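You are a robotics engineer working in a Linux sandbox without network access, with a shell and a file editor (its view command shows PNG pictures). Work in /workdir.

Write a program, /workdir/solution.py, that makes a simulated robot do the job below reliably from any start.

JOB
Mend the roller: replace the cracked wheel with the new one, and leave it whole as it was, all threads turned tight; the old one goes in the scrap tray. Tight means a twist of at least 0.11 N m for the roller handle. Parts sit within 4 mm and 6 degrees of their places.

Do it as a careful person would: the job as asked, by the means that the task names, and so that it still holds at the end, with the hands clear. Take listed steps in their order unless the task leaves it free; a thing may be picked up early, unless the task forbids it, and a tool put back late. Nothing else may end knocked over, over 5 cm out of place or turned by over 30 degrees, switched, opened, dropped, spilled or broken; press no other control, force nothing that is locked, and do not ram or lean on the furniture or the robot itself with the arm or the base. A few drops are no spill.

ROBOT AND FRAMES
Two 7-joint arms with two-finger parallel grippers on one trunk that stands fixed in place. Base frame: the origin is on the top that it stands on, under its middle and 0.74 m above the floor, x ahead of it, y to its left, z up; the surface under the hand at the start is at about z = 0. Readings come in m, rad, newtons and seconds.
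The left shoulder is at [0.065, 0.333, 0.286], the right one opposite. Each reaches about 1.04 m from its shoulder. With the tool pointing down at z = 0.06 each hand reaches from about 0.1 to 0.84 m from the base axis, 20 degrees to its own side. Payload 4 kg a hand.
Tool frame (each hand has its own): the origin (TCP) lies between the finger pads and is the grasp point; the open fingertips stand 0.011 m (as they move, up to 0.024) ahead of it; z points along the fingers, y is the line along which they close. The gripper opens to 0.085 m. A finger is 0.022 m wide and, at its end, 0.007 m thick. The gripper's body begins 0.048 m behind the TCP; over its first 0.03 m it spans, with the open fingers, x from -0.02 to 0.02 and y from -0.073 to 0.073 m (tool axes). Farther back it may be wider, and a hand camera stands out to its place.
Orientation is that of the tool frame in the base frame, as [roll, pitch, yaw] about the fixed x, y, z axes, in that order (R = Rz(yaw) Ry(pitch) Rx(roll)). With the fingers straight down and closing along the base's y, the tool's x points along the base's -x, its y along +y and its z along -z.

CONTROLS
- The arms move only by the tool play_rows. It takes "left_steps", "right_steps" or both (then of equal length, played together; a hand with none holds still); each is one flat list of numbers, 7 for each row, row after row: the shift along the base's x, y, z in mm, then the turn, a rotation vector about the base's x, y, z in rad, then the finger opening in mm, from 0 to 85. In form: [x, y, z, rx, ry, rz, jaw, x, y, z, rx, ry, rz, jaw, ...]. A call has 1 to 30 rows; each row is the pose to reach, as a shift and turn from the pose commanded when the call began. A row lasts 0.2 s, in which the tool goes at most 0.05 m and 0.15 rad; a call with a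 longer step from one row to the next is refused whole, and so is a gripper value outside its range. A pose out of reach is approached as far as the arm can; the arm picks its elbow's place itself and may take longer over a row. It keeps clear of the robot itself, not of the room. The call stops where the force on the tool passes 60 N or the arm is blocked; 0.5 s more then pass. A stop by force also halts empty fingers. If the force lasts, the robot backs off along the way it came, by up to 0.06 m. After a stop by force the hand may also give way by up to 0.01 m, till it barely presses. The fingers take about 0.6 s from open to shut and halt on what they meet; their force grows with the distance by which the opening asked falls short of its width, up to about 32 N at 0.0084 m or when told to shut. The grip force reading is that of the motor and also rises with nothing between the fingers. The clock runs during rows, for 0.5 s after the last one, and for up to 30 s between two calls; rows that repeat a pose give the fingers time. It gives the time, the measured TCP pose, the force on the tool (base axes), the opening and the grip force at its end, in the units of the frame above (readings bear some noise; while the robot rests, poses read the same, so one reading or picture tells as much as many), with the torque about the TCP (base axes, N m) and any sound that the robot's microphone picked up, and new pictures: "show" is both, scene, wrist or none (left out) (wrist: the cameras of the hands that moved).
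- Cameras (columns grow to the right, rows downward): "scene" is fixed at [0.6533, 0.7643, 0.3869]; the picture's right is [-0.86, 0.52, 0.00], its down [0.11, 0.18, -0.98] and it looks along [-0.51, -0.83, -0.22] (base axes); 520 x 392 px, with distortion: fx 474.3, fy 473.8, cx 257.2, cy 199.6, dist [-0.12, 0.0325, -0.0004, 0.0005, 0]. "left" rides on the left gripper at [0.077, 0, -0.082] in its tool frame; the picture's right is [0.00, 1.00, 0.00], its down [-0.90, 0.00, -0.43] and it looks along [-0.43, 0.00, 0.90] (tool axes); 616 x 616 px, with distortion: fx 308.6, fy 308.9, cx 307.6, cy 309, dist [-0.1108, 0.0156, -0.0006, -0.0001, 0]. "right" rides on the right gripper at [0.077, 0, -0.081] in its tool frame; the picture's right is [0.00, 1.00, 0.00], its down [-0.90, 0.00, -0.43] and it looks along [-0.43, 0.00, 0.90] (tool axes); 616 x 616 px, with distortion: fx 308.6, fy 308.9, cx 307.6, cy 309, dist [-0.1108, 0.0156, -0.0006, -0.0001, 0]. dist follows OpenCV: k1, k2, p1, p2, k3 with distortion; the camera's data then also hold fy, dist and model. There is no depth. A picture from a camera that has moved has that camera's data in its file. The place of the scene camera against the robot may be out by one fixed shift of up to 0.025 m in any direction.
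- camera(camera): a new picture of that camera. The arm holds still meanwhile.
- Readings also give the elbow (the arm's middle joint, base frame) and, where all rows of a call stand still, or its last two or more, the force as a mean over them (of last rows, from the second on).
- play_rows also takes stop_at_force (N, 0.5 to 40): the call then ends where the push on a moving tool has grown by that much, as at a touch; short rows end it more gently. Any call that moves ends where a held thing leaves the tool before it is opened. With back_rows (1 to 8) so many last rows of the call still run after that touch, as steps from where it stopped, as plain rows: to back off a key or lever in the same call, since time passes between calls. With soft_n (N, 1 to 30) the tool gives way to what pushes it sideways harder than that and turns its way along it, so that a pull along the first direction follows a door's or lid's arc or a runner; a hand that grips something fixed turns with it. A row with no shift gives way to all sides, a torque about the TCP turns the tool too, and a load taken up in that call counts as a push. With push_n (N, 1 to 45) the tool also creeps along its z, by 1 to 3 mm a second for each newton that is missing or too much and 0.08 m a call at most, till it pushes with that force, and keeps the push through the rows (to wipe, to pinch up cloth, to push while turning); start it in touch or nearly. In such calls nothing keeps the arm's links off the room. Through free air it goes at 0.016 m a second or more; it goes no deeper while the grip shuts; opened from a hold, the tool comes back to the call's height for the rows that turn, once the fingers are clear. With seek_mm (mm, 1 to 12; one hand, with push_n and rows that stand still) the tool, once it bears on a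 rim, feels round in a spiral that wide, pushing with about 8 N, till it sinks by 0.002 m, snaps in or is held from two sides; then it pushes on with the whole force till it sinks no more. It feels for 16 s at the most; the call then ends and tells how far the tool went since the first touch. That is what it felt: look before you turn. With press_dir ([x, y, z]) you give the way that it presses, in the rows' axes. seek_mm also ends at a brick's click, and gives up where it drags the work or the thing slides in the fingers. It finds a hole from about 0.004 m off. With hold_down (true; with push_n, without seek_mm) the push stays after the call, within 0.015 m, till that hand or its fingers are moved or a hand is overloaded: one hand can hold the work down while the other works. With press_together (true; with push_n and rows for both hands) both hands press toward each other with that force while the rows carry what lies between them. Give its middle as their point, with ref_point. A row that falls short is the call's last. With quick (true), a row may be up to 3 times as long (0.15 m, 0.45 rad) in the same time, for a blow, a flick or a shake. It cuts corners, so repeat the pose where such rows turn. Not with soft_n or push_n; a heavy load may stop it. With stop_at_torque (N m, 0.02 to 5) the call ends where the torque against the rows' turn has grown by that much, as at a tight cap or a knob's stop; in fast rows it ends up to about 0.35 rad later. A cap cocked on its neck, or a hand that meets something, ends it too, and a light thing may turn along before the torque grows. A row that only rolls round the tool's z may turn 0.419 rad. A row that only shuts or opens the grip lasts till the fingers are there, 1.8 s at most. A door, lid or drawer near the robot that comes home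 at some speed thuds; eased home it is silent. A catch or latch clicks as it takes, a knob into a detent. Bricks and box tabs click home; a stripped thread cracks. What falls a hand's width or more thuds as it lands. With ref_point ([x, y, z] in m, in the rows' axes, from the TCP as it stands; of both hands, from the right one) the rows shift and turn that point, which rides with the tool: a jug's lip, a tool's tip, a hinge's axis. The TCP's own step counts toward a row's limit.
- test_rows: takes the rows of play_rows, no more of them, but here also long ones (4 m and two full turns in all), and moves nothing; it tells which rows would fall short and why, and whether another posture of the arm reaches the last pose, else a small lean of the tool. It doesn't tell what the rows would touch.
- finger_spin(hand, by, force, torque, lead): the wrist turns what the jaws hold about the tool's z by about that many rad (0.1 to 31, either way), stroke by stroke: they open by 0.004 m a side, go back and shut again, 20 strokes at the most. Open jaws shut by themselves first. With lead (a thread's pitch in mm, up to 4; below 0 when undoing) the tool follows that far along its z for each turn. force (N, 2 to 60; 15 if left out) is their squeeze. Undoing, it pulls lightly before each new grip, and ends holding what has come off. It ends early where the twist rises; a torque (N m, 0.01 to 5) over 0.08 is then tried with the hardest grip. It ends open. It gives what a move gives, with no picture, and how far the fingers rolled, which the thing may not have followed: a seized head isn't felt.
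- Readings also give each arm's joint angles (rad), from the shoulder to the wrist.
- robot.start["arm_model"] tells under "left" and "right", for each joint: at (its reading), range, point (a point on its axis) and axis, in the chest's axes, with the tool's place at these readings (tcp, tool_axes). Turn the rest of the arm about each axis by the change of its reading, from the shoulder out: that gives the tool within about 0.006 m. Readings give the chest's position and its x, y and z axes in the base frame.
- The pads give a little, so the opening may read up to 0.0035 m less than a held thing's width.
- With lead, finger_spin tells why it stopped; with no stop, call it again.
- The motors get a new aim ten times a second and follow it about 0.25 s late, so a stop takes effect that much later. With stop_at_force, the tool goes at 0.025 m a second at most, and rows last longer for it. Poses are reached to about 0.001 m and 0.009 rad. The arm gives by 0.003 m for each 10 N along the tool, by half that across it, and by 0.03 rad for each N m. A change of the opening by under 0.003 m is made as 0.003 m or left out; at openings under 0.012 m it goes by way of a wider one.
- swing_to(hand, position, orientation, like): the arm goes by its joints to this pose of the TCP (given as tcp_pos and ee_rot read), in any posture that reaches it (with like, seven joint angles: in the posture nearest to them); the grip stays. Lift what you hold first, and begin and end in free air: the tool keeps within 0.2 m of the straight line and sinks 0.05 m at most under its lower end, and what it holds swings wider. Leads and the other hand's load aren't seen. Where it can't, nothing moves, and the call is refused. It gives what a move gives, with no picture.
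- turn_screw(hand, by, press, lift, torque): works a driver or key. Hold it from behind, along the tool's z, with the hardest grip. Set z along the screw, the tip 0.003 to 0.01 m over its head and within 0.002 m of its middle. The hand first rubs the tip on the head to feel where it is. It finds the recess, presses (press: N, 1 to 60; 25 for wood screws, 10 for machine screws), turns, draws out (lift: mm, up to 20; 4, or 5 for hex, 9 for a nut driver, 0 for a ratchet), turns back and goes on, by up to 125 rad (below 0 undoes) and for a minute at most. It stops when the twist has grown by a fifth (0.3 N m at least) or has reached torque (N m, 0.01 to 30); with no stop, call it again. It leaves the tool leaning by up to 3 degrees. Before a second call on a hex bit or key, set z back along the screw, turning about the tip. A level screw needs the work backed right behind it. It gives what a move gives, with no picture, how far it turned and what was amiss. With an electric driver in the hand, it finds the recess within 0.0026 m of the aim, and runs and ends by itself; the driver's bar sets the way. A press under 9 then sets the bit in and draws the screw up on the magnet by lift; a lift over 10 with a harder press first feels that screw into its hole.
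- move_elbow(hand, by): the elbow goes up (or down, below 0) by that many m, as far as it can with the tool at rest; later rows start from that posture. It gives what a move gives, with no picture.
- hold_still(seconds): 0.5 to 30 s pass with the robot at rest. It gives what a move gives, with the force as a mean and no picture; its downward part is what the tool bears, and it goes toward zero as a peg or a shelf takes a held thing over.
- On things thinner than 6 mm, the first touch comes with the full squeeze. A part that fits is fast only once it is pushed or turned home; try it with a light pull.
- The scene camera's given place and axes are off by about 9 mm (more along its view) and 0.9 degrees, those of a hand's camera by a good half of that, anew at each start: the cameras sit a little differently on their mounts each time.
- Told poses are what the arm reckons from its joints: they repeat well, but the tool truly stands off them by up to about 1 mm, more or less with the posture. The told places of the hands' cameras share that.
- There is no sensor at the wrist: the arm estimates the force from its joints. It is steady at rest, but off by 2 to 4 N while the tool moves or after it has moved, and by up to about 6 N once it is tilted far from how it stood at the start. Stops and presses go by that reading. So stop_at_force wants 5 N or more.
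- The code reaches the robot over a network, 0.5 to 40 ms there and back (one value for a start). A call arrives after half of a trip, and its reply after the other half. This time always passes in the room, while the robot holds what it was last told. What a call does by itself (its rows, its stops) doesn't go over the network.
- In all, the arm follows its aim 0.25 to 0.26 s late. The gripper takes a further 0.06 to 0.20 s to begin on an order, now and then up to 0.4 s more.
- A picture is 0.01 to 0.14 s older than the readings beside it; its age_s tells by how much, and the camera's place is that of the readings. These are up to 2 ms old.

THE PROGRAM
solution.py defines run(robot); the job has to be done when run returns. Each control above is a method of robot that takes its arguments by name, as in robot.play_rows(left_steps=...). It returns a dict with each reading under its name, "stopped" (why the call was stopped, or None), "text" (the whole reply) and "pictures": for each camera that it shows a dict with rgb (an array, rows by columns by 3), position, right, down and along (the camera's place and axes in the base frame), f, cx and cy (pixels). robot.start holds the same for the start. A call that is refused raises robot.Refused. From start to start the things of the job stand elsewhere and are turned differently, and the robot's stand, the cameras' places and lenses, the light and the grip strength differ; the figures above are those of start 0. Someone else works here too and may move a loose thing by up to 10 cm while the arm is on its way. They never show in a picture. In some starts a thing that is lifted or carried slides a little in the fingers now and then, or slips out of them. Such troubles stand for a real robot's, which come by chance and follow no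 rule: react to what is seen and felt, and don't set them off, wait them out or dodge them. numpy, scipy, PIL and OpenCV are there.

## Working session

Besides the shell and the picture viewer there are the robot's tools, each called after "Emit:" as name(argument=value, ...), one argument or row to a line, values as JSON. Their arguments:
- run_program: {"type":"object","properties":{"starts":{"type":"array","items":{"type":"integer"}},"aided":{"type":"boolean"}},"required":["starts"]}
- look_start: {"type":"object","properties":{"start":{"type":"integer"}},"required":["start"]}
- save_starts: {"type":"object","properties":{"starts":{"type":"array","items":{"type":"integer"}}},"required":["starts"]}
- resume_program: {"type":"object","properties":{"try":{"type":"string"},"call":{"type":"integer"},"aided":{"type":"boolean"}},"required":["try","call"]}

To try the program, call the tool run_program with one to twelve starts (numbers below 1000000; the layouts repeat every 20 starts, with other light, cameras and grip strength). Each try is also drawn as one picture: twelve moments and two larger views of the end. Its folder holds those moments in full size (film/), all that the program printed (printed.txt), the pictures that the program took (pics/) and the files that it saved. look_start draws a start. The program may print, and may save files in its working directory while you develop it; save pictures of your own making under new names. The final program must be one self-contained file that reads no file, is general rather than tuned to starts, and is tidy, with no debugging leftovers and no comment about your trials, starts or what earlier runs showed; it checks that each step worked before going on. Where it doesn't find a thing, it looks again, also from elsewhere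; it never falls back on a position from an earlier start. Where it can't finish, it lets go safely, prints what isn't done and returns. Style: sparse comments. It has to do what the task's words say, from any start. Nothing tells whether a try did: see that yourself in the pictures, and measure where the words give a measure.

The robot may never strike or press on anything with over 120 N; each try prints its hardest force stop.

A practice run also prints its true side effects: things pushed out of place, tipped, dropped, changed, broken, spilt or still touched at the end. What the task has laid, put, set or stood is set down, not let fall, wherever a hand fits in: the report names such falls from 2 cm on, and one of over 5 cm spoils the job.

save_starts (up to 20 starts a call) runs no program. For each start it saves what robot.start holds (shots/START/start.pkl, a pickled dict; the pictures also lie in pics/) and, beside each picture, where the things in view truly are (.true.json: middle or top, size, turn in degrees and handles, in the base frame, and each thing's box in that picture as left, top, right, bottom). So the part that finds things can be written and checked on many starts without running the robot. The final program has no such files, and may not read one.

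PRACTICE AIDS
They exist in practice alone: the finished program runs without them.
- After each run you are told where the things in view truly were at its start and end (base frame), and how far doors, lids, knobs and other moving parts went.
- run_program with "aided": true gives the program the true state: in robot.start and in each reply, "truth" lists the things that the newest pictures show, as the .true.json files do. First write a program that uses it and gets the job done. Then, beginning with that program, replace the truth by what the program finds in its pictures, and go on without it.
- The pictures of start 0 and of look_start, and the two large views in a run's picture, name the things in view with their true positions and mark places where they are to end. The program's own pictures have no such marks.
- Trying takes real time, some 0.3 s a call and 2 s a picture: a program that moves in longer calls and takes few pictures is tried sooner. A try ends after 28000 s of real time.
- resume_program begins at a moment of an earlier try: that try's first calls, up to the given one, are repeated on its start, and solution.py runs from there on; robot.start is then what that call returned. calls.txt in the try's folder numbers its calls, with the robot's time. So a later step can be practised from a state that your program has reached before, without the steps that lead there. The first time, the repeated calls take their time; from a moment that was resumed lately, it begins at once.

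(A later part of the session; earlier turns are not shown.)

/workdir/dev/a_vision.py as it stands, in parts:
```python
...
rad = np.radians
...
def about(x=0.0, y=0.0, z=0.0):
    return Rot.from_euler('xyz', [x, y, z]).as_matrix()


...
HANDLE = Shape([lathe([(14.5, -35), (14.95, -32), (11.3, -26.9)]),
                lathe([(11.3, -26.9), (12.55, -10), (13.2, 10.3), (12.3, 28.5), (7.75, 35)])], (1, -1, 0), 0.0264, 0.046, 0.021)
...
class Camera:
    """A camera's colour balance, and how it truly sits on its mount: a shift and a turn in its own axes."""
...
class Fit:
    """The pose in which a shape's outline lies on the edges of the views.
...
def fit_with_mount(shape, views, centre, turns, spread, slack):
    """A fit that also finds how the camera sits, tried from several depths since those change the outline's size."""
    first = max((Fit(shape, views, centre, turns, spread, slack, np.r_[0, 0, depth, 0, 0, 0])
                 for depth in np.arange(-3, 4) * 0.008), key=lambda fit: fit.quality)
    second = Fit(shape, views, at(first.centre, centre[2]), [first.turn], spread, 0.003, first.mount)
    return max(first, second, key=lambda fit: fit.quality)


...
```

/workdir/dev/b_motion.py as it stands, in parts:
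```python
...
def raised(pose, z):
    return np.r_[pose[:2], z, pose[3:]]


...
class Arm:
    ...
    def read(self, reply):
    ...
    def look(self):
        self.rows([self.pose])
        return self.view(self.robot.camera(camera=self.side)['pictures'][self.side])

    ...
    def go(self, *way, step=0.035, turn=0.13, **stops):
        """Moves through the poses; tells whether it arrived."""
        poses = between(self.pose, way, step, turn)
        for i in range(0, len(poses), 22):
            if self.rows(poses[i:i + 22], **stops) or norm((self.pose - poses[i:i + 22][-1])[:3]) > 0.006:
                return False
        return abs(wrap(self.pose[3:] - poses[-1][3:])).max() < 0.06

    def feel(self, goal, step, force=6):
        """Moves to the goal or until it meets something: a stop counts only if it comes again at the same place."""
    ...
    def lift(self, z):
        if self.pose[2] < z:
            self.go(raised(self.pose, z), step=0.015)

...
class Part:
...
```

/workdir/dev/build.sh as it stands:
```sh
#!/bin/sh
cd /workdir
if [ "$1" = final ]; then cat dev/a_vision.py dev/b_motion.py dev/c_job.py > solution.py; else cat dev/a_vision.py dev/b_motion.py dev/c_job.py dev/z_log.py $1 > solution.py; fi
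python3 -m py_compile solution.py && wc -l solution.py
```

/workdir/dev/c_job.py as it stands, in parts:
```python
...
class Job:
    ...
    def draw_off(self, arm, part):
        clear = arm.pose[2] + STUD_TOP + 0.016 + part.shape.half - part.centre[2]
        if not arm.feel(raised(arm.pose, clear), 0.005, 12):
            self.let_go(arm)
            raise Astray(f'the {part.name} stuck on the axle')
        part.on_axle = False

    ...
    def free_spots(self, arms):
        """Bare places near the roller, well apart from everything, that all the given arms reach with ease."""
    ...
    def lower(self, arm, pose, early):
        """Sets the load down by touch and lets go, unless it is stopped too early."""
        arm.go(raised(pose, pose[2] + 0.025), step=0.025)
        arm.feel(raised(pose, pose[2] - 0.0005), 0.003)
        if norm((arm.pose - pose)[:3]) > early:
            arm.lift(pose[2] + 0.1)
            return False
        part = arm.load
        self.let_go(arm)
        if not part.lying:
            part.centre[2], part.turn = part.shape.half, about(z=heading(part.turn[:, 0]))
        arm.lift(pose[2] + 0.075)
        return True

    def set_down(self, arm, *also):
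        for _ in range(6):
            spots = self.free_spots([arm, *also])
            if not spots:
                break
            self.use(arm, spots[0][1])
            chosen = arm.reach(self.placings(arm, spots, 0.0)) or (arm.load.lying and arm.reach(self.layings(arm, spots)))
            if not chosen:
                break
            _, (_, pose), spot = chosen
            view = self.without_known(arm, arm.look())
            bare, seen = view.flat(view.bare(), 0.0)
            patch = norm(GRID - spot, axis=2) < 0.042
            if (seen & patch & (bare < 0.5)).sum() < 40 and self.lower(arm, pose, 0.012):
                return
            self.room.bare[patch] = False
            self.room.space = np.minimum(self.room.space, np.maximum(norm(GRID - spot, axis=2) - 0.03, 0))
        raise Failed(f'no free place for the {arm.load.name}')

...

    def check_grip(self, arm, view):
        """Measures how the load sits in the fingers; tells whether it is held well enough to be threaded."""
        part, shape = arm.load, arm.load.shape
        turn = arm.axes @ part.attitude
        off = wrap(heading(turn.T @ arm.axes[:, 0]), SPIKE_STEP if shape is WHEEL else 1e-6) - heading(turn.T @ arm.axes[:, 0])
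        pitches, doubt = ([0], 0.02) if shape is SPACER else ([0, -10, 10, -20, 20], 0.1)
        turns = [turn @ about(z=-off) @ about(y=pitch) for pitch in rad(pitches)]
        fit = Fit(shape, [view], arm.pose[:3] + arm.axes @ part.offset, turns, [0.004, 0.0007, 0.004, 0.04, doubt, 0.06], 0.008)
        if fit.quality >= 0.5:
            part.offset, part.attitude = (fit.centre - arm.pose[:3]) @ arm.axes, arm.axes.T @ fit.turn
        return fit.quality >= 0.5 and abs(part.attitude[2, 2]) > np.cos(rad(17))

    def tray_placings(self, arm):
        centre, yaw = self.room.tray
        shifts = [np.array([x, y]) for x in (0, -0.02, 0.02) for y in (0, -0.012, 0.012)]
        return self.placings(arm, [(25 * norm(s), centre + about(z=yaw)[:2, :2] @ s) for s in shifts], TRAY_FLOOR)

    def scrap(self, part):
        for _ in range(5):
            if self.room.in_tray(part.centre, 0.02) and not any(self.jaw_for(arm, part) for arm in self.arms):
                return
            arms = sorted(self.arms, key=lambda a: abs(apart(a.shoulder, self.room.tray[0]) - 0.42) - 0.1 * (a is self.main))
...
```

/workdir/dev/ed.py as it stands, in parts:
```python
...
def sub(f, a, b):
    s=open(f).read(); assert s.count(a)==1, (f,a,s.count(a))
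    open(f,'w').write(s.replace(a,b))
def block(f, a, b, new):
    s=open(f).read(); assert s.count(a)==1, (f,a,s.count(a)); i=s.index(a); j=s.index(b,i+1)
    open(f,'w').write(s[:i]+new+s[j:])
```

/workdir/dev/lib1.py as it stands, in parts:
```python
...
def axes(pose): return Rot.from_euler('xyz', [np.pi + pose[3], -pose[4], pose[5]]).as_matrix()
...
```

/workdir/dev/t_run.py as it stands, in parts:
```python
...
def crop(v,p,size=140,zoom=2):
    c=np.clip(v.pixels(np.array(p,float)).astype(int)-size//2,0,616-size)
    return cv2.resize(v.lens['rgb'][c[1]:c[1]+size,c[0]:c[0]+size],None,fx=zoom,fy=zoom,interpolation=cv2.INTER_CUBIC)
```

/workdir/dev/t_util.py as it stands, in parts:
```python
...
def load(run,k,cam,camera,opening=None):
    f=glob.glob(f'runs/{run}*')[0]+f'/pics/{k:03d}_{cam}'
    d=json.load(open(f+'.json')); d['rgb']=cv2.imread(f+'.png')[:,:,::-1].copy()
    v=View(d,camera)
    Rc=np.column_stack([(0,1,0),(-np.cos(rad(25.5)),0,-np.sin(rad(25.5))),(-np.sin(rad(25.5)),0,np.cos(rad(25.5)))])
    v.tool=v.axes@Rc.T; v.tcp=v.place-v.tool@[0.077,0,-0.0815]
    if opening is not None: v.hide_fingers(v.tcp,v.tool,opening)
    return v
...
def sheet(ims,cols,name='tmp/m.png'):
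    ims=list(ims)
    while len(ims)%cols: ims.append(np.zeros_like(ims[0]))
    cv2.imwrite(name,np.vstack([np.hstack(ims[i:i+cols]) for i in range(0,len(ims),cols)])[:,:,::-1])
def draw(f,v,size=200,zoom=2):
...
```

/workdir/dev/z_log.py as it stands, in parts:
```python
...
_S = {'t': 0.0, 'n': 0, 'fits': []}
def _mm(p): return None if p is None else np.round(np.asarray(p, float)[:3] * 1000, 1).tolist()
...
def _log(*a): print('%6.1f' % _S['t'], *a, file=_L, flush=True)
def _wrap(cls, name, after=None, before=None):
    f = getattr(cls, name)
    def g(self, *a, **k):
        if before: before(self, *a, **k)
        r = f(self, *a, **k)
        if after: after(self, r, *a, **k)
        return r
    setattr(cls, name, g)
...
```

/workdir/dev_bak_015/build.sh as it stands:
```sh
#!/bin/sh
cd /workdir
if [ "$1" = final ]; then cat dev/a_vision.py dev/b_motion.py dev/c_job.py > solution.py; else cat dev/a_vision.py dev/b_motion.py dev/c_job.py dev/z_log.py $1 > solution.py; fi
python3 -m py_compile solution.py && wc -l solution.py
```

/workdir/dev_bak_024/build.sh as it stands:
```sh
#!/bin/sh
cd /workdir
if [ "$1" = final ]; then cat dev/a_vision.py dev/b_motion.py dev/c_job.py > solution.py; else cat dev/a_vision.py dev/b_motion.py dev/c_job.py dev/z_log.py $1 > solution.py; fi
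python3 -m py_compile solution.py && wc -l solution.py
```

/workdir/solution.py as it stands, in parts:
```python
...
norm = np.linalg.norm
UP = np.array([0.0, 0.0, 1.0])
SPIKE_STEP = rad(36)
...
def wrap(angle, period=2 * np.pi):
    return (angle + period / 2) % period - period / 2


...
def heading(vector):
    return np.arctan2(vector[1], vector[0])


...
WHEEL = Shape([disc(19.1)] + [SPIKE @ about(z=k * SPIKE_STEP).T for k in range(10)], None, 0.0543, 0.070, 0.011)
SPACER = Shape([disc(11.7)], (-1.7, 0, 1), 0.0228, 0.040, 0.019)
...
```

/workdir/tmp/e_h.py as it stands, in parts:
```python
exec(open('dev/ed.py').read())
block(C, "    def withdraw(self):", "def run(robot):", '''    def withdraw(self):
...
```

View /workdir/runs/029_start12132/film.png

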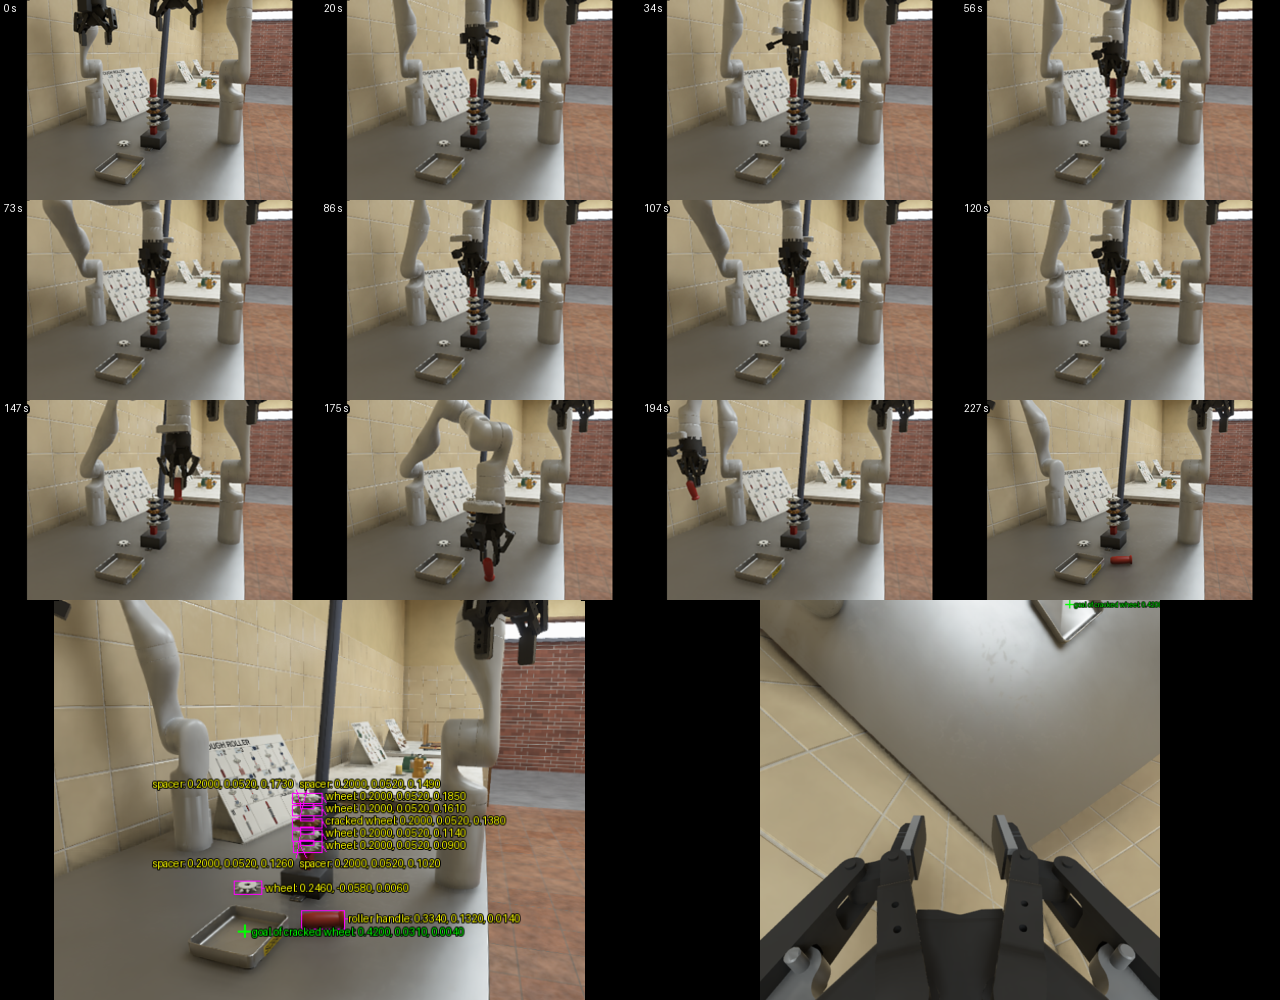

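```bash
cd /workdir && cat dev/z_log.py; ls runs/029_start12132/pics | grep png | tr '\n' ' '; sed -n 115,160p runs/029_start12132/calls.txt | tr '\n' ';'; ls dev
```

```text
# ---- development logging ----
import time as _time, traceback as _tb
_S = {'t': 0.0, 'n': 0, 'fits': []}
def _mm(p): return None if p is None else np.round(np.asarray(p, float)[:3] * 1000, 1).tolist()
def _ps(p): return '%s %s' % (_mm(p), np.round(np.degrees(p[3:]), 1).tolist())
_L = open('log.txt', 'w')
def _log(*a): print('%6.1f' % _S['t'], *a, file=_L, flush=True)
def _wrap(cls, name, after=None, before=None):
    f = getattr(cls, name)
    def g(self, *a, **k):
        if before: before(self, *a, **k)
        r = f(self, *a, **k)
        if after: after(self, r, *a, **k)
        return r
    setattr(cls, name, g)
def _read(self, r, reply):
    _S['t'] = reply['time']; self._q = reply[self.side + '_joint angles']; self._f = reply[self.side + '_ft_force']
    short = [l for l in reply.get('text', '').split('\n') if 'short' in l or 'rolled' in l or 'sound' in l or 'heard' in l]
    if r or short: _log('  !', self.side[0], r, short, _ps(self.pose), 'o=%.1f' % (self.opening * 1000), 'f', self._f)
_wrap(Arm, 'read', _read)
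_wrap(Arm, 'reach', lambda s, r, o, *a, **k: _log('  reach', s.side[0], len(o), 'NONE' if r is None else 'c=%.2f %s q=%s' % (r[0], _ps(s.pose), np.round(s._q, 1).tolist())))
_wrap(Arm, 'allowed', lambda s, r, w: r or _log('  not allowed', _ps(w[min(3, len(w) - 1)]), s.robot.test_rows(**s.steps(between(s.pose, w, 0.4, 0.7)))['text'][:200].replace('\n', ' ')))
_wrap(Arm, 'set_jaw', lambda s, r, o: o or _log('  grip %.1f' % (s.opening * 1000), _ps(s.pose)))
for _n in ('park', 'scrap', 'mount', 'screw_on', 'recover', 'search', 'thread', 'set_down', 'drop_off', 'measure_roller', 'withdraw', 'rake'):
    _wrap(Job, _n, before=lambda s, *a, _n=_n, **k: _log(_n.upper(), [getattr(x, 'name', None) or getattr(x, 'side', '') for x in a]))
def _save(f, views, tag):
    ims = []
    for v in views[:3]:
        pts, _ = outline(f.shape, v, f.centre, f.turn); U = v.pixels(f.centre + pts @ f.turn.T, f.mount)
        c = np.clip(v.pixels(f.centre, f.mount).astype(int) - 110, 0, 616 - 220)
        im = v.lens['rgb'].copy()[c[1]:c[1] + 220, c[0]:c[0] + 220].copy()
        for u in (U - c)[::2]: cv2.circle(im, tuple(np.round(u).astype(int).tolist()), 0, (0, 255, 0), -1)
        cv2.putText(im, '%d %s %.2f' % (_S['t'], tag, f.quality), (2, 12), 0, 0.42, (255, 255, 0), 1)
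        ims.append(im)
    _S['fits'].append(ims[0])
def _fit(tag):
    def after(s, f, part, views, *a, **k):
        _log('  fit', tag, part.name, len(views), _mm(f.centre), 'yaw %.1f tilt %.1f q=%.2f' % (np.degrees(wrap(f.yaw, SPIKE_STEP)), np.degrees(f.tilt), f.quality), _true(f.centre)); _save(f, views, tag)
    return after
_wrap(Job, 'fit_resting', _fit('rest')); _wrap(Job, 'fit_on_axle', _fit('axle'))
_init = Fit.__init__
def _finit(self, shape, views, *a, **k):
    mounts = [v.camera.mount.copy() for v in views]
    _init(self, shape, views, *a, **k); _S['last'] = (self, views)
    _S.setdefault('dump', []).append(dict(t=_S['t'], shape=[WHEEL, SPACER, HANDLE].index(shape), a=a, k=k, truth=_S.get('truth', []), centre=self.centre.copy(), q=self.quality,
        views=[(v.place, cv2.imencode('.png', v.usable)[1], m, v.camera.balance) for v, m in zip(views, mounts)]))
Fit.__init__ = _finit
def _grip(s, r, arm, view):
    f, v = _S['last']; p = arm.load
    _log('  in hand', p.name, r, _mm(p.offset), 'axis', np.round(np.degrees(p.attitude[:2, 2]), 1).tolist(), 'yaw %.1f q=%.2f' % (np.degrees(wrap(heading(p.attitude[:, 0]), SPIKE_STEP)), f.quality), _true(f.centre), _mm(f.centre)); _save(f, v, 'hand')
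_wrap(Job, 'check_grip', _grip)
_wrap(Job, 'measure_roller', lambda s, r, v: _log('  roller', r, s.main.side, _mm(s.handle.centre), np.round(s.main.camera.mount * [1e3, 1e3, 1e3, 100, 100, 100], 2).tolist(), 'q=%.2f' % _S['last'][0].quality if 'last' in _S else ''))
_wrap(Job, 'read_stack', lambda s, r: _log('  stack yaw %.1f cracked %.3f q=%.2f' % (np.degrees(s.yaw), r.seat, _S['last'][0].quality)))
_wrap(Job, 'let_go', lambda s, r, arm: _log('  let go', _ps(arm.pose)))
_wrap(Arm, 'straighten', lambda s, r: s._q0 is s._q or _log('  straightened', np.round(s._q0, 1), np.round(s._q, 1), _ps(s.pose)), lambda s: setattr(s, '_q0', s._q))
_wrap(Arm, 'unjam', lambda s, r: _log('  UNJAM', r, _ps(s.pose)))
_bs = best_shift
def best_shift(*a):
    r = _bs(*a)
    if a[4] == 0.0015: _log('  shift score %.2f' % r[0], r[1], _mm(a[2]), _true(a[2]))
    return r
_ft = find_tray
def find_tray(v, n, w):
    r = _ft(v, n, w); _log('  tray', len(v), r and (_mm(r[0]), round(np.degrees(r[1])))); return r
_wrap(Room, 'learn', lambda s, r, v: _S.__setitem__('room', s))
def _true(c):
    T = [t for t in _S.get('truth', []) if 'centre' in t and 'axle' not in t['name']]
    if not T: return ''
    t = min(T, key=lambda t: norm(np.array(t['centre']) - c))
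    return '| T %s %s %.0f %.0f' % (t['name'][:7], _mm(t['centre']), wrap(t['yaw'], 36), t['tilt'])
class _Robot:
    def __init__(s, r): s._r = r
    def __getattr__(s, k): return getattr(s._r, k)
    def camera(s, **k):
        r = s._r.camera(**k); _S['truth'] = r.get('truth', []); _S['n'] += 1; return r
_run = run
def run(robot):
    t = _time.process_time()
    try: _run(_Robot(robot))
    except Exception: print(_tb.format_exc())
    import pickle; pickle.dump(_S.get('dump', []), open('dump.pkl', 'wb'))
    F = _S['fits']
    while len(F) % 8: F.append(np.zeros((220, 220, 3), np.uint8))
    if F: cv2.imwrite('fits.png', np.vstack([np.hstack(F[i:i + 8]) for i in range(0, len(F), 8)])[:, :, ::-1])
    if 'room' in _S:
        R = _S['room']; cv2.imwrite('room.png', np.uint8(np.dstack([(R.to_walls > 0) * 120, np.clip(R.space * 2000, 0, 200) + R.bare * 50, (R.to_clutter < 0) * 160]))[::-1, ::-1])
    print('END sim %.0f cpu %.0f pics %d' % (_S['t'], _time.process_time() - t, _S['n']))
000_left.png 000_right.png 000_scene.png 007_right.png 011_right.png 016_right.png 022_right.png 027_right.png 031_right.png 036_right.png 041_right.png 046_right.png 113_right.png 116_right.png 119_right.png 124_right.png 133_right.png 144_right.png 154_right.png 163_right.png 172_right.png 115 165.8 s play_rows;116 165.9 s test_rows;117 168.0 s play_rows;118 168.2 s test_rows;119 171.7 s play_rows;120 172.4 s play_rows;121 172.4 s camera;122 174.7 s play_rows;123 176.5 s play_rows;124 177.7 s play_rows;125 179.4 s play_rows;126 179.7 s test_rows;127 183.2 s play_rows;128 183.9 s play_rows;129 183.9 s camera;130 186.2 s play_rows;131 187.9 s play_rows;132 189.0 s play_rows;133 190.8 s play_rows;134 191.1 s test_rows;135 193.8 s play_rows;136 194.6 s play_rows;137 194.6 s camera;138 197.6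 s play_rows;139 199.3 s play_rows;140 200.2 s play_rows;141 202.7 s play_rows;142 202.9 s test_rows;143 206.6 s play_rows;144 207.3 s play_rows;145 207.3 s camera;146 209.6 s play_rows;147 211.5 s play_rows;148 212.7 s play_rows;149 214.4 s play_rows;150 214.6 s test_rows;151 218.5 s play_rows;152 220.0 s hold_still;153 221.3 s play_rows;154 222.4 s play_rows;155 222.5 s test_rows;156 227.3 s play_rows;a_vision.py
b_motion.py
build.sh
c_job.py
e1.py
e2.py
e3.py
e4.py
e5.py
ed.py
lib0.py
lib1.py
mont.py
ov.py
shape.py
shape2.py
t1.py
t2.py
t3.py
t4.py
t5.py
t_dump.py
t_run.py
t_util.py
vis0.py
z_body.py
z_drop.py
z_far.py
z_log.py
z_rake.py
z_rake2.py
z_stress.py
```

```bash
cd /workdir && python3 - <<'E'
from PIL import Image
names=['116','119','124','133','144','154','163','172']
M=Image.new('RGB',(4*360,2*420))
for i,n in enumerate(names):
    im=Image.open(f'runs/029_start12132/pics/{n}_right.png').convert('RGB').crop((128,150,488,570))
    M.paste(im,((i%4)*360,(i//4)*420))
M.save('/tmp/m.png')
ims=[]
M=Image.new('RGB',(1280,400))
for i,s in enumerate((15136,10130)):
    im=Image.open(f'runs/029_start{s}/film.png').convert('RGB')
    M.paste(im.crop((0,600,640,1000)),(i*640,0))
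M.save('/tmp/m2.png')
E
sed -n 92,116p runs/029_start12132/calls.txt | tr '\n' ';'
```

```text
92 140.5 s play_rows;93 140.5 s camera;94 141.7 s play_rows;95 142.4 s play_rows;96 142.4 s camera;97 143.9 s play_rows;98 144.6 s play_rows;99 144.6 s camera;100 144.9 s test_rows;101 147.0 s play_rows;102 147.7 s play_rows;103 147.7 s camera;104 150.0 s play_rows;105 151.9 s play_rows;106 153.0 s play_rows;107 154.7 s play_rows;108 154.9 s test_rows;109 158.4 s play_rows;110 159.2 s play_rows;111 159.2 s camera;112 161.4 s play_rows;113 163.1 s play_rows;114 164.1 s play_rows;115 165.8 s play_rows;116 165.9 s test_rows;
```

View /tmp/m.png

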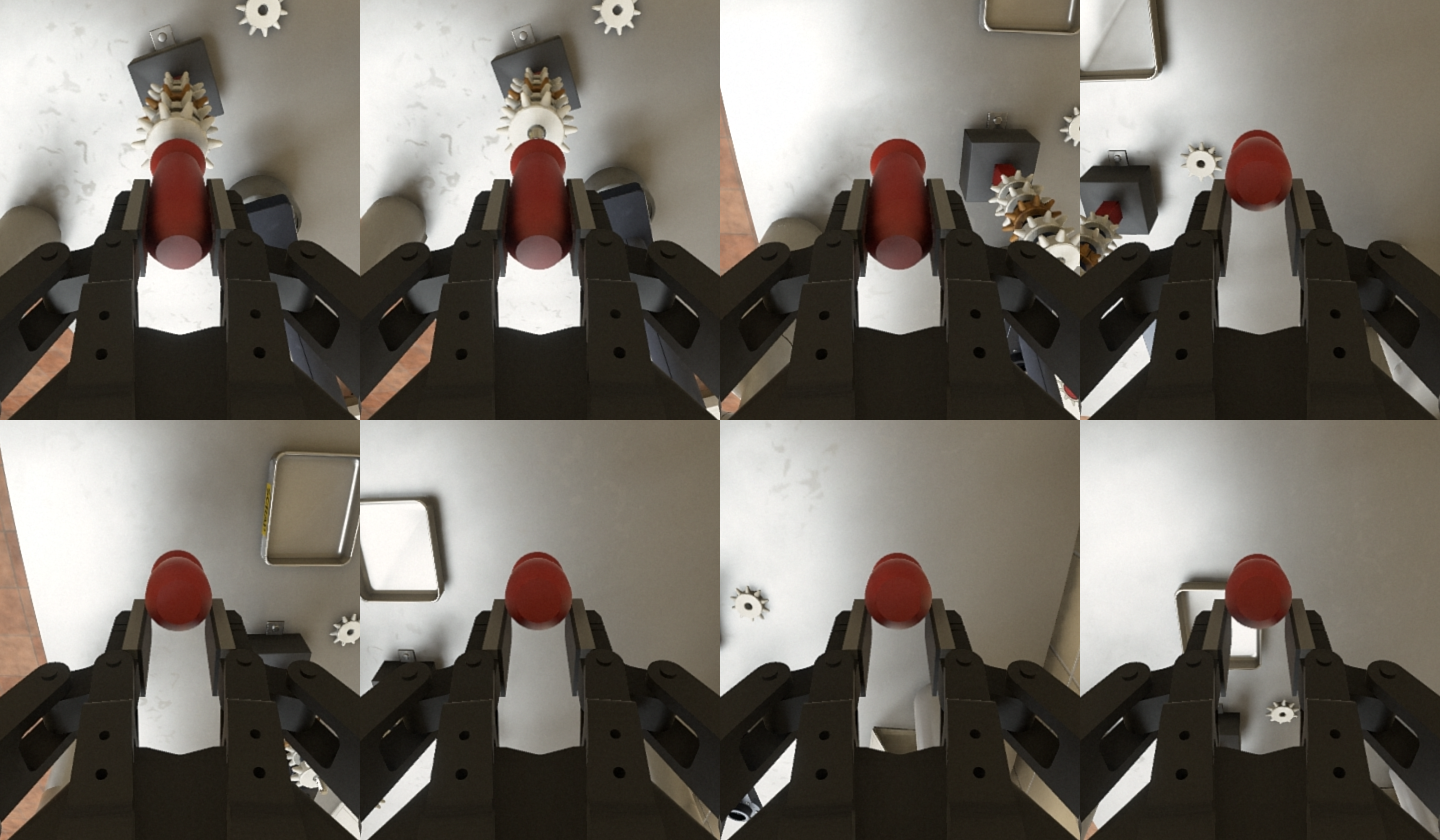

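View /tmp/m2.png

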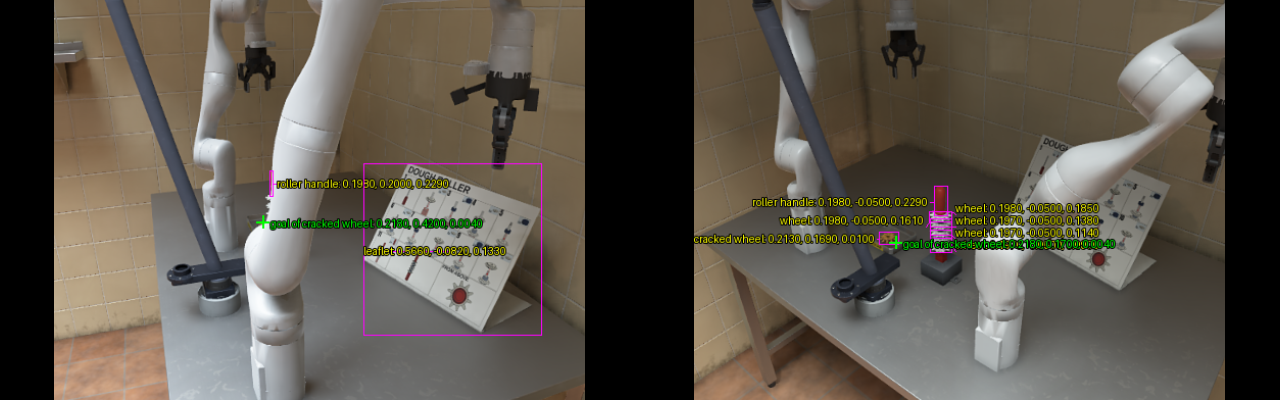

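```bash
cd /workdir && cat runs/029_start12132/pics/133_right.json | tr -d ' \n' | cut -c1-700; echo; cat dev/t_util.py | head -40; grep -h "in hand" runs/025_start1*/log.txt | awk '{n=$4; if($4=="new")n="wheel"; for(i=1;i<=NF;i++) if($i ~ /^q=/) print n, $i}' | sort | awk '{a[$1]=a[$1]" "substr($2,3)} END{for(k in a) print k, a[k]}'
python3 - <<'E'
from PIL import Image
import glob
M=Image.new('RGB',(4*380,380))
k=0
for s in (15136,10130):
    fs=sorted(glob.glob(f'/workdir/runs/029_start{s}/pics/*.png'))[-2:]
    for f in fs:
        M.paste(Image.open(f).convert('RGB').crop((188,120,428,360)).resize((380,380)),(k*380,0)); k+=1
M.save('/tmp/m2.png')
E
```

```text
{"position":[0.4231,-0.1289,0.3465],"right":[0.0002,-1.0,0.0038],"down":[-0.9054,0.0014,0.4245],"along":[-0.4245,-0.0036,-0.9054],"f":308.6,"cx":307.6,"cy":309.0,"fy":308.9,"dist":[-0.1108,0.0156,-0.0006,-0.0001,0],"model":"radial","age_s":0.022}

import sys, pickle, json, glob, time, os
exec(open('dev/a_vision.py').read())
def truth(s):
    T={}
    for f in glob.glob(f'shots/{s}/pics/*.true.json'):
        for t in json.load(open(f))['things']:
            if 'centre' in t:
                n=t['name']
                if n=='wheel' and t['centre'][2]>0.02: continue
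                T[n]=np.array(t['centre'])
    r=T['roller handle']
    if 'scrap tray' not in T: T['scrap tray']=r+[0.02,0.22,0]
    return T
def start_views(s):
    d=pickle.load(open(f'shots/{s}/start.pkl','rb')); V={}
    for k,p in d['pictures'].items():
        v=View(p,Camera(p))
        if k!='scene': v.hide_fingers(np.array(d[k+'_tcp_pos']),about(*d[k+'_ee_rot']),d[k+'_opening'])
        V[k]=v
    return V
def load(run,k,cam,camera,opening=None):
    f=glob.glob(f'runs/{run}*')[0]+f'/pics/{k:03d}_{cam}'
    d=json.load(open(f+'.json')); d['rgb']=cv2.imread(f+'.png')[:,:,::-1].copy()
    v=View(d,camera)
    Rc=np.column_stack([(0,1,0),(-np.cos(rad(25.5)),0,-np.sin(rad(25.5))),(-np.sin(rad(25.5)),0,np.cos(rad(25.5)))])
    v.tool=v.axes@Rc.T; v.tcp=v.place-v.tool@[0.077,0,-0.0815]
    if opening is not None: v.hide_fingers(v.tcp,v.tool,opening)
    return v
def ids(run,cam): return [int(os.path.basename(f)[:3]) for f in sorted(glob.glob(glob.glob(f'runs/{run}*')[0]+f'/pics/*_{cam}.png'))]
def sheet(ims,cols,name='tmp/m.png'):
    ims=list(ims)
    while len(ims)%cols: ims.append(np.zeros_like(ims[0]))
    cv2.imwrite(name,np.vstack([np.hstack(ims[i:i+cols]) for i in range(0,len(ims),cols)])[:,:,::-1])
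def draw(f,v,size=200,zoom=2):
    pts,_=outline(f.shape,v,f.centre,f.turn); U=v.pixels(f.centre+pts@f.turn.T,f.mount)
    c=np.clip(v.pixels(f.centre,f.mount).astype(int)-size//2,0,616-size)
    im=v.lens['rgb'].copy(); im[v.usable==0]//=2; im[...,1][v.usable==0]+=30
    im=cv2.resize(im[c[1]:c[1]+size,c[0]:c[0]+size],None,fx=zoom,fy=zoom,interpolation=cv2.INTER_CUBIC)
    for u in (U-c+0.5)*zoom-0.5: cv2.circle(im,tuple(np.round(u).astype(int).tolist()),0,(0,255,0),-1)
    cv2.putText(im,'%.2f'%f.quality,(3,14),0,0.5,(255,255,0),1)
spacer  0.96 0.98 1.00 1.00 1.00 1.00 1.00 1.00 1.00 1.00 1.00 1.00 1.00 1.00 1.00 1.00 1.00 1.00 1.00 1.00 1.00 1.00 1.00 1.00
wheel  0.69 0.69 0.69 0.70 0.70 0.71 0.72 0.72 0.72 0.73 0.73 0.75 0.75 0.78 0.78 0.79 0.80 0.80 0.81 0.81 0.82 0.83 0.83 0.83 0.86 0.87 0.87 0.88 0.88 0.88 0.89 0.89 0.89 0.92 0.92 0.95
handle  0.75 0.77 0.84 0.88 0.90 0.90 0.90 0.90 0.92 0.92 0.94 0.95 0.96 0.96 0.98 0.98 0.98 0.99 0.99 0.99 0.99 0.99 1.00 1.00
```

View /tmp/m2.png

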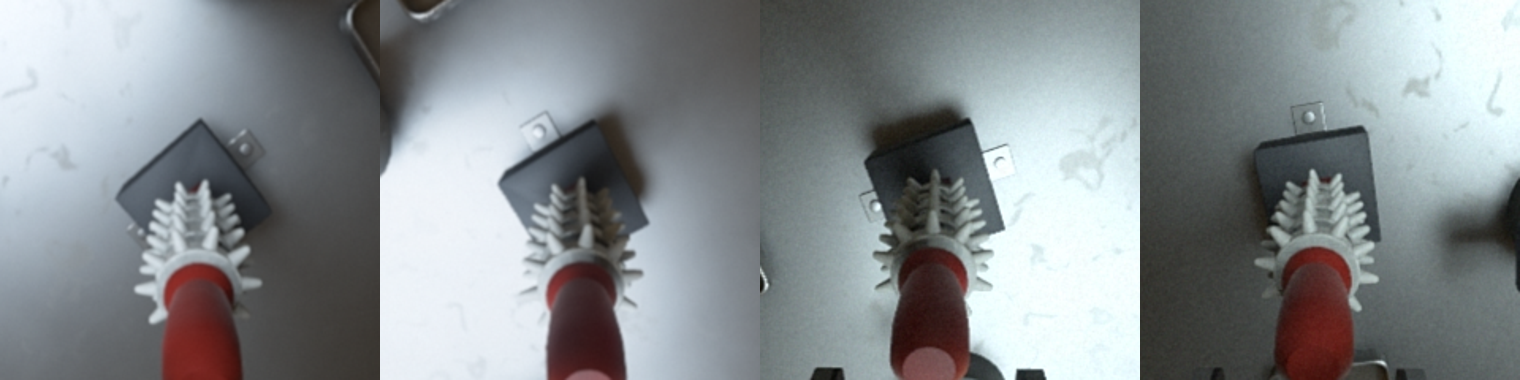

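```bash
cd /workdir && cat > dev/t6.py <<'E'
exec(open('dev/t_util.py').read())
run='029_start12132'
d=json.load(open(f'runs/{run}/pics/000_right.json')); d['rgb']=cv2.imread(f'runs/{run}/pics/000_right.png')[:,:,::-1].copy()
cam=Camera(d)
V=[load(run,k,'right',cam,0.085) for k in (7,11,16,22,27,31,36)]
f=fit_with_mount(HANDLE,V,np.array([0.2,0.052,0.229]),[np.eye(3)],[0.01, 0.01, 0.0003, 0.005, 0.005, 1e-4],0.02)
print(f.quality,f.centre,f.mount); cam.mount=f.mount
ims=[]
for k in (124,133,144,154,163,172):
    v=load(run,k,'right',cam,0.025)
    off=np.array([0,0,0.021]); turn=v.tool@np.diag([1,-1,-1])
    res=[]
    t=time.time()
    for slide in (0,0.01,0.02,0.03):
        P=[0,-10,10,-20,20] if slide==0 else range(-45,46,9)
        F=Fit(HANDLE,[v],v.tcp+v.tool@(off+[0,0,slide]),[turn@about(y=p) for p in rad(P)],[0.004+slide/4,0.0007,0.004,0.04,0.1,0.06],0.008+slide/3)
        res.append(F)
        print(k,slide,'q=%.2f'%F.quality,np.round((F.centre-v.tcp)@v.tool*1000,1),np.round(np.degrees((v.tool.T@F.turn)[:2,2]),1))
    print(time.time()-t)
    ims.append(draw(max(res,key=lambda f:f.quality),v,160,2))
sheet(ims,6,'/tmp/m.png')
E
tail -3 dev/t_util.py; python3 dev/t6.py
```

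```text
    c=Camera(pickle.load(open(f'shots/{s}/start.pkl','rb'))['pictures'][side])
    if m is not None: c.mount=np.r_[np.array(m[:3])/1000,np.array(m[3:])/100]
    return c
0.9929267161410019 [0.19932588 0.05164989 0.22913506] [-0.00032808  0.01018006 -0.01059841 -0.00706782  0.00920991  0.00658528]
124 0 q=0.95 [-1.7  0.  18.4] [ 1.5 -0.1]
124 0.01 q=0.98 [-5.   0.  22.8] [-1.5  0. ]
124 0.02 q=0.59 [-13.9   0.1  34.9] [-10.4   0. ]
124 0.03 q=0.58 [-6.8  0.1 46.5] [36.1 -0.3]
0.7484557628631592
133 0 q=0.57 [ 2.9 -0.  25.3] [5.9 0.2]
133 0.01 q=1.00 [ 7.5 -0.  31.1] [17.2  0.3]
133 0.02 q=0.86 [ 6. -0. 37.] [18.2  0.2]
133 0.03 q=0.83 [-5.3  0.2 51. ] [37.3 -0.8]
0.73746657371521
144 0 q=0.54 [ 2.7 -0.  25.1] [5.8 0.2]
144 0.01 q=1.00 [ 7.6 -0.  30.8] [17.5  0.3]
144 0.02 q=0.74 [-3.   0.1 46.4] [36.  -0.6]
144 0.03 q=0.84 [-5.9  0.1 52.2] [37.4 -0.7]
0.7211978435516357
154 0 q=0.57 [ 6.4 -0.  25.2] [13.8  0.2]
154 0.01 q=0.67 [-0.   0.1 40.3] [33.3 -0.7]
154 0.02 q=0.77 [-2.8  0.2 45.9] [34.5 -0.6]
154 0.03 q=0.81 [-5.3  0.1 51. ] [35.7 -0.5]
0.7407724857330322
163 0 q=0.57 [ 6.1 -0.  24.8] [14.   0.3]
163 0.01 q=0.83 [ 5.4 -0.1 37.6] [20.6  0.1]
163 0.02 q=0.94 [ 5.5 -0.  34.1] [18.5  0.3]
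163 0.03 q=0.84 [-4.9  0.1 50.4] [34.7 -0.4]
0.8146481513977051
172 0 q=0.55 [ 5.9 -0.  24.3] [14.1  0.1]
172 0.01 q=0.79 [ 5.  -0.1 38.4] [21.3  0.2]
172 0.02 q=0.90 [ 4.7 -0.  35.2] [18.9  0.3]
172 0.03 q=0.82 [-4.9  0.  50.4] [33.8 -0.4]
0.7787210941314697
```

```bash
cd /workdir && cp -r dev dev_bak_029 && cat > dev/e6.py <<'E'
exec(open('dev/ed.py').read())
block(C, "    def check_grip(self, arm, view):", "    def tray_placings(self, arm):", '''    def check_grip(self, arm, view):
        """Measures how the load sits in the fingers; tells whether it is held well enough to be threaded."""
        part, shape = arm.load, arm.load.shape
        turn = arm.axes @ part.attitude
        facing = heading(turn.T @ arm.axes[:, 0])
        turn = turn @ about(z=facing - wrap(facing, SPIKE_STEP if shape is WHEEL else 1e-6))

        def fit_at(slide, pitches, doubt):
            centre = arm.pose[:3] + arm.axes @ part.offset - slide * UP
            turns = [turn @ about(y=pitch) for pitch in rad(pitches)]
            return Fit(shape, [view], centre, turns, [0.004, 0.0007, 0.004, 0.04, doubt, 0.06], 0.008)

        fit = near = fit_at(0, [0], 0.02) if shape is SPACER else fit_at(0, [0, -10, 10, -20, 20], 0.1)
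        if near.quality < 0.68:
            slid = [fit_at(slide, [pitch], 0.1) for slide in np.arange(0, shape.half + 0.005, 0.005) for pitch in range(-45, 46, 9)]
            fit = max([near] + slid, key=lambda f: f.quality + 0.12 * (f is near))
        if fit.quality >= 0.5:
            part.offset, part.attitude = (fit.centre - arm.pose[:3]) @ arm.axes, arm.axes.T @ fit.turn
        return fit is near and fit.quality >= 0.5 and abs(part.attitude[2, 2]) > np.cos(rad(17))

''')
sub(C, '''        """Sets the load down by touch and lets go, unless it is stopped too early."""
        arm.go(raised(pose, pose[2] + 0.025), step=0.025)
        arm.feel(raised(pose, pose[2] - 0.0005), 0.003)
        if norm((arm.pose - pose)[:3]) > early:
            arm.lift(pose[2] + 0.1)
            return False
        part = arm.load
''', '''        """Sets the load down by touch and lets go. After too early a stop it rises and looks whether the load has slid."""
        part = arm.load
        arm.go(raised(pose, pose[2] + 0.022 + part.shape.half / 2), step=0.025)
        arm.feel(raised(pose, pose[2] - 0.0005), 0.003)
        if norm((arm.pose - pose)[:3]) > early:
            arm.lift(pose[2] + 0.1)
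            self.check_grip(arm, arm.look())
            return False
''')
sub(C, '''        for _ in range(6):
            spots = self.free_spots([arm, *also])''', '''        for early in [0.012] * 3 + [0.03] * 4:
            spots = self.free_spots([arm, *also])''')
sub(C, "self.lower(arm, pose, 0.012)", "self.lower(arm, pose, early)")
sub(C, "STUD_TOP + 0.016 + part.shape.half - part.centre[2]", "STUD_TOP + 0.013 + 1.5 * part.shape.half - part.centre[2]")
E
cat dev/ed.py; python3 dev/e6.py && dev/build.sh final && diff final_026.py solution.py
cat > dev/t6.py <<'E'
exec(open('dev/t_util.py').read()); exec(open('dev/b_motion.py').read()); exec(open('dev/c_job.py').read())
from types import SimpleNamespace as NS
run='029_start12132'
d=json.load(open(f'runs/{run}/pics/000_right.json')); d['rgb']=cv2.imread(f'runs/{run}/pics/000_right.png')[:,:,::-1].copy()
cam=Camera(d)
V=[load(run,k,'right',cam,0.085) for k in (7,11,16,22,27,31,36)]
f=fit_with_mount(HANDLE,V,np.array([0.2,0.052,0.229]),[np.eye(3)],[0.01, 0.01, 0.0003, 0.005, 0.005, 1e-4],0.02)
cam.mount=f.mount
for k in (124,133,144,154,163,172):
    v=load(run,k,'right',cam,0.025)
    p=Part('handle',HANDLE,0.229); p.offset=np.array([-0.0017,0,0.0184]); p.attitude=np.diag([1.,-1,-1])
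    arm=NS(load=p,axes=v.tool,pose=v.tcp); t=time.time()
    r=Job.check_grip(None,arm,v)
    print(k,r,np.round(p.offset*1000,1),np.round(np.degrees(p.attitude[:2,2]),1),round(time.time()-t,1))
E
python3 dev/t6.py
```

```text
A,B,C,Z='dev/a_vision.py','dev/b_motion.py','dev/c_job.py','dev/z_log.py'
def sub(f, a, b):
    s=open(f).read(); assert s.count(a)==1, (f,a,s.count(a))
    open(f,'w').write(s.replace(a,b))
def block(f, a, b, new):
    s=open(f).read(); assert s.count(a)==1, (f,a,s.count(a)); i=s.index(a); j=s.index(b,i+1)
    open(f,'w').write(s[:i]+new+s[j:])
1536 solution.py
1152c1152
<         clear = arm.pose[2] + STUD_TOP + 0.016 + part.shape.half - part.centre[2]
---
>         clear = arm.pose[2] + STUD_TOP + 0.013 + 1.5 * part.shape.half - part.centre[2]
1208,1209c1208,1210
<         """Sets the load down by touch and lets go, unless it is stopped too early."""
<         arm.go(raised(pose, pose[2] + 0.025), step=0.025)
---
>         """Sets the load down by touch and lets go. After too early a stop it rises and looks whether the load has slid."""
>         part = arm.load
>         arm.go(raised(pose, pose[2] + 0.022 + part.shape.half / 2), step=0.025)
1212a1214
>             self.check_grip(arm, arm.look())
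1214d1215
<         part = arm.load
1222c1223
<         for _ in range(6):
---
>         for early in [0.012] * 3 + [0.03] * 4:
1234c1235
<             if (seen & patch & (bare < 0.5)).sum() < 40 and self.lower(arm, pose, 0.012):
---
>             if (seen & patch & (bare < 0.5)).sum() < 40 and self.lower(arm, pose, early):
1369,1372c1370,1381
<         off = wrap(heading(turn.T @ arm.axes[:, 0]), SPIKE_STEP if shape is WHEEL else 1e-6) - heading(turn.T @ arm.axes[:, 0])
<         pitches, doubt = ([0], 0.02) if shape is SPACER else ([0, -10, 10, -20, 20], 0.1)
<         turns = [turn @ about(z=-off) @ about(y=pitch) for pitch in rad(pitches)]
<         fit = Fit(shape, [view], arm.pose[:3] + arm.axes @ part.offset, turns, [0.004, 0.0007, 0.004, 0.04, doubt, 0.06], 0.008)
---
>         facing = heading(turn.T @ arm.axes[:, 0])
>         turn = turn @ about(z=facing - wrap(facing, SPIKE_STEP if shape is WHEEL else 1e-6))
> 
>         def fit_at(slide, pitches, doubt):
>             centre = arm.pose[:3] + arm.axes @ part.offset - slide * UP
>             turns = [turn @ about(y=pitch) for pitch in rad(pitches)]
>             return Fit(shape, [view], centre, turns, [0.004, 0.0007, 0.004, 0.04, doubt, 0.06], 0.008)
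> 
>         fit = near = fit_at(0, [0], 0.02) if shape is SPACER else fit_at(0, [0, -10, 10, -20, 20], 0.1)
>         if near.quality < 0.68:
>             slid = [fit_at(slide, [pitch], 0.1) for slide in np.arange(0, shape.half + 0.005, 0.005) for pitch in range(-45, 46, 9)]
>             fit = max([near] + slid, key=lambda f: f.quality + 0.12 * (f is near))
1375c1384
<         return fit.quality >= 0.5 and abs(part.attitude[2, 2]) > np.cos(rad(17))
---
>         return fit is near and fit.quality >= 0.5 and abs(part.attitude[2, 2]) > np.cos(rad(17))
124 True [-1.6  0.  18.2] [ 1.6 -0. ] 0.1
133 False [ 7.5 -0.  30.9] [17.3  0.2] 1.4
144 False [ 7.6 -0.  30.8] [17.5  0.3] 1.4
154 False [ 7.  -0.  31.5] [18.6  0.3] 1.5
163 False [ 6.8 -0.  31.6] [19.2  0.3] 1.6
172 False [ 6.9 -0.  31.2] [20.1  0.3] 1.6
```

```bash
cd /workdir && python3 - <<'E'
exec(open('dev/ed.py').read())
sub(C, "facing = heading(turn.T @ arm.axes[:, 0])", "facing = heading(turn.T @ arm.axes[:, 1]) + np.pi / 2")
E
cat > dev/z_slide.py <<'E'


# ---- practice only: the belief about the grip is spoiled, as by a slide ----
_rng = np.random.default_rng(5)
_hold = Job.hold
def _h(self, arm, part):
    _hold(self, arm, part); part._fresh = True
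Job.hold = _h
def _spoil(self, *a):
    arm = next((x for x in self.arms if x.load), None)
    if arm is None or not getattr(arm.load, '_fresh', False): return
    p = arm.load; p._fresh = False
    _S['k'] = _S.get('k', 0) + 1
    if _S.get('spoilt', 0) >= 5 or _rng.random() > (0.9 if p.shape is HANDLE else 0.35): return
    if getattr(p, '_n', 0) >= 2: return
    p._n = getattr(p, '_n', 0) + 1; _S['spoilt'] = _S.get('spoilt', 0) + 1
    slide = _rng.uniform(0.013, 0.025) if p.shape is HANDLE else _rng.uniform(0.006, 0.012)
    pitch = rad(_rng.uniform(-22, 22))
    _log('SPOIL', p.name, _mm(p.offset), round(slide * 1000), round(np.degrees(pitch)))
    p.offset = p.offset - (0, 0, slide); p.attitude = about(y=pitch) @ p.attitude
for _n in ('set_down', 'drop_off', 'thread'): _wrap(Job, _n, before=_spoil)
_ji = Job.__init__
def _j(self, robot):
    global _rng
    _rng = np.random.default_rng(int(robot.start['pictures']['scene']['rgb'].sum()) % 100000); _ji(self, robot)
Job.__init__ = _j
E
python3 dev/t6.py; dev/build.sh dev/z_slide.py
```

```text
124 True [-1.6  0.  18.2] [ 1.6 -0. ] 0.1
133 False [ 7.5 -0.  30.9] [17.3  0.2] 1.5
144 False [ 7.6 -0.  30.8] [17.5  0.3] 1.5
154 False [ 7.  -0.  31.5] [18.6  0.3] 1.4
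163 False [ 6.8 -0.  31.6] [19.2  0.3] 1.4
172 False [ 6.9 -0.  31.2] [20.1  0.3] 1.4
1651 solution.py
```

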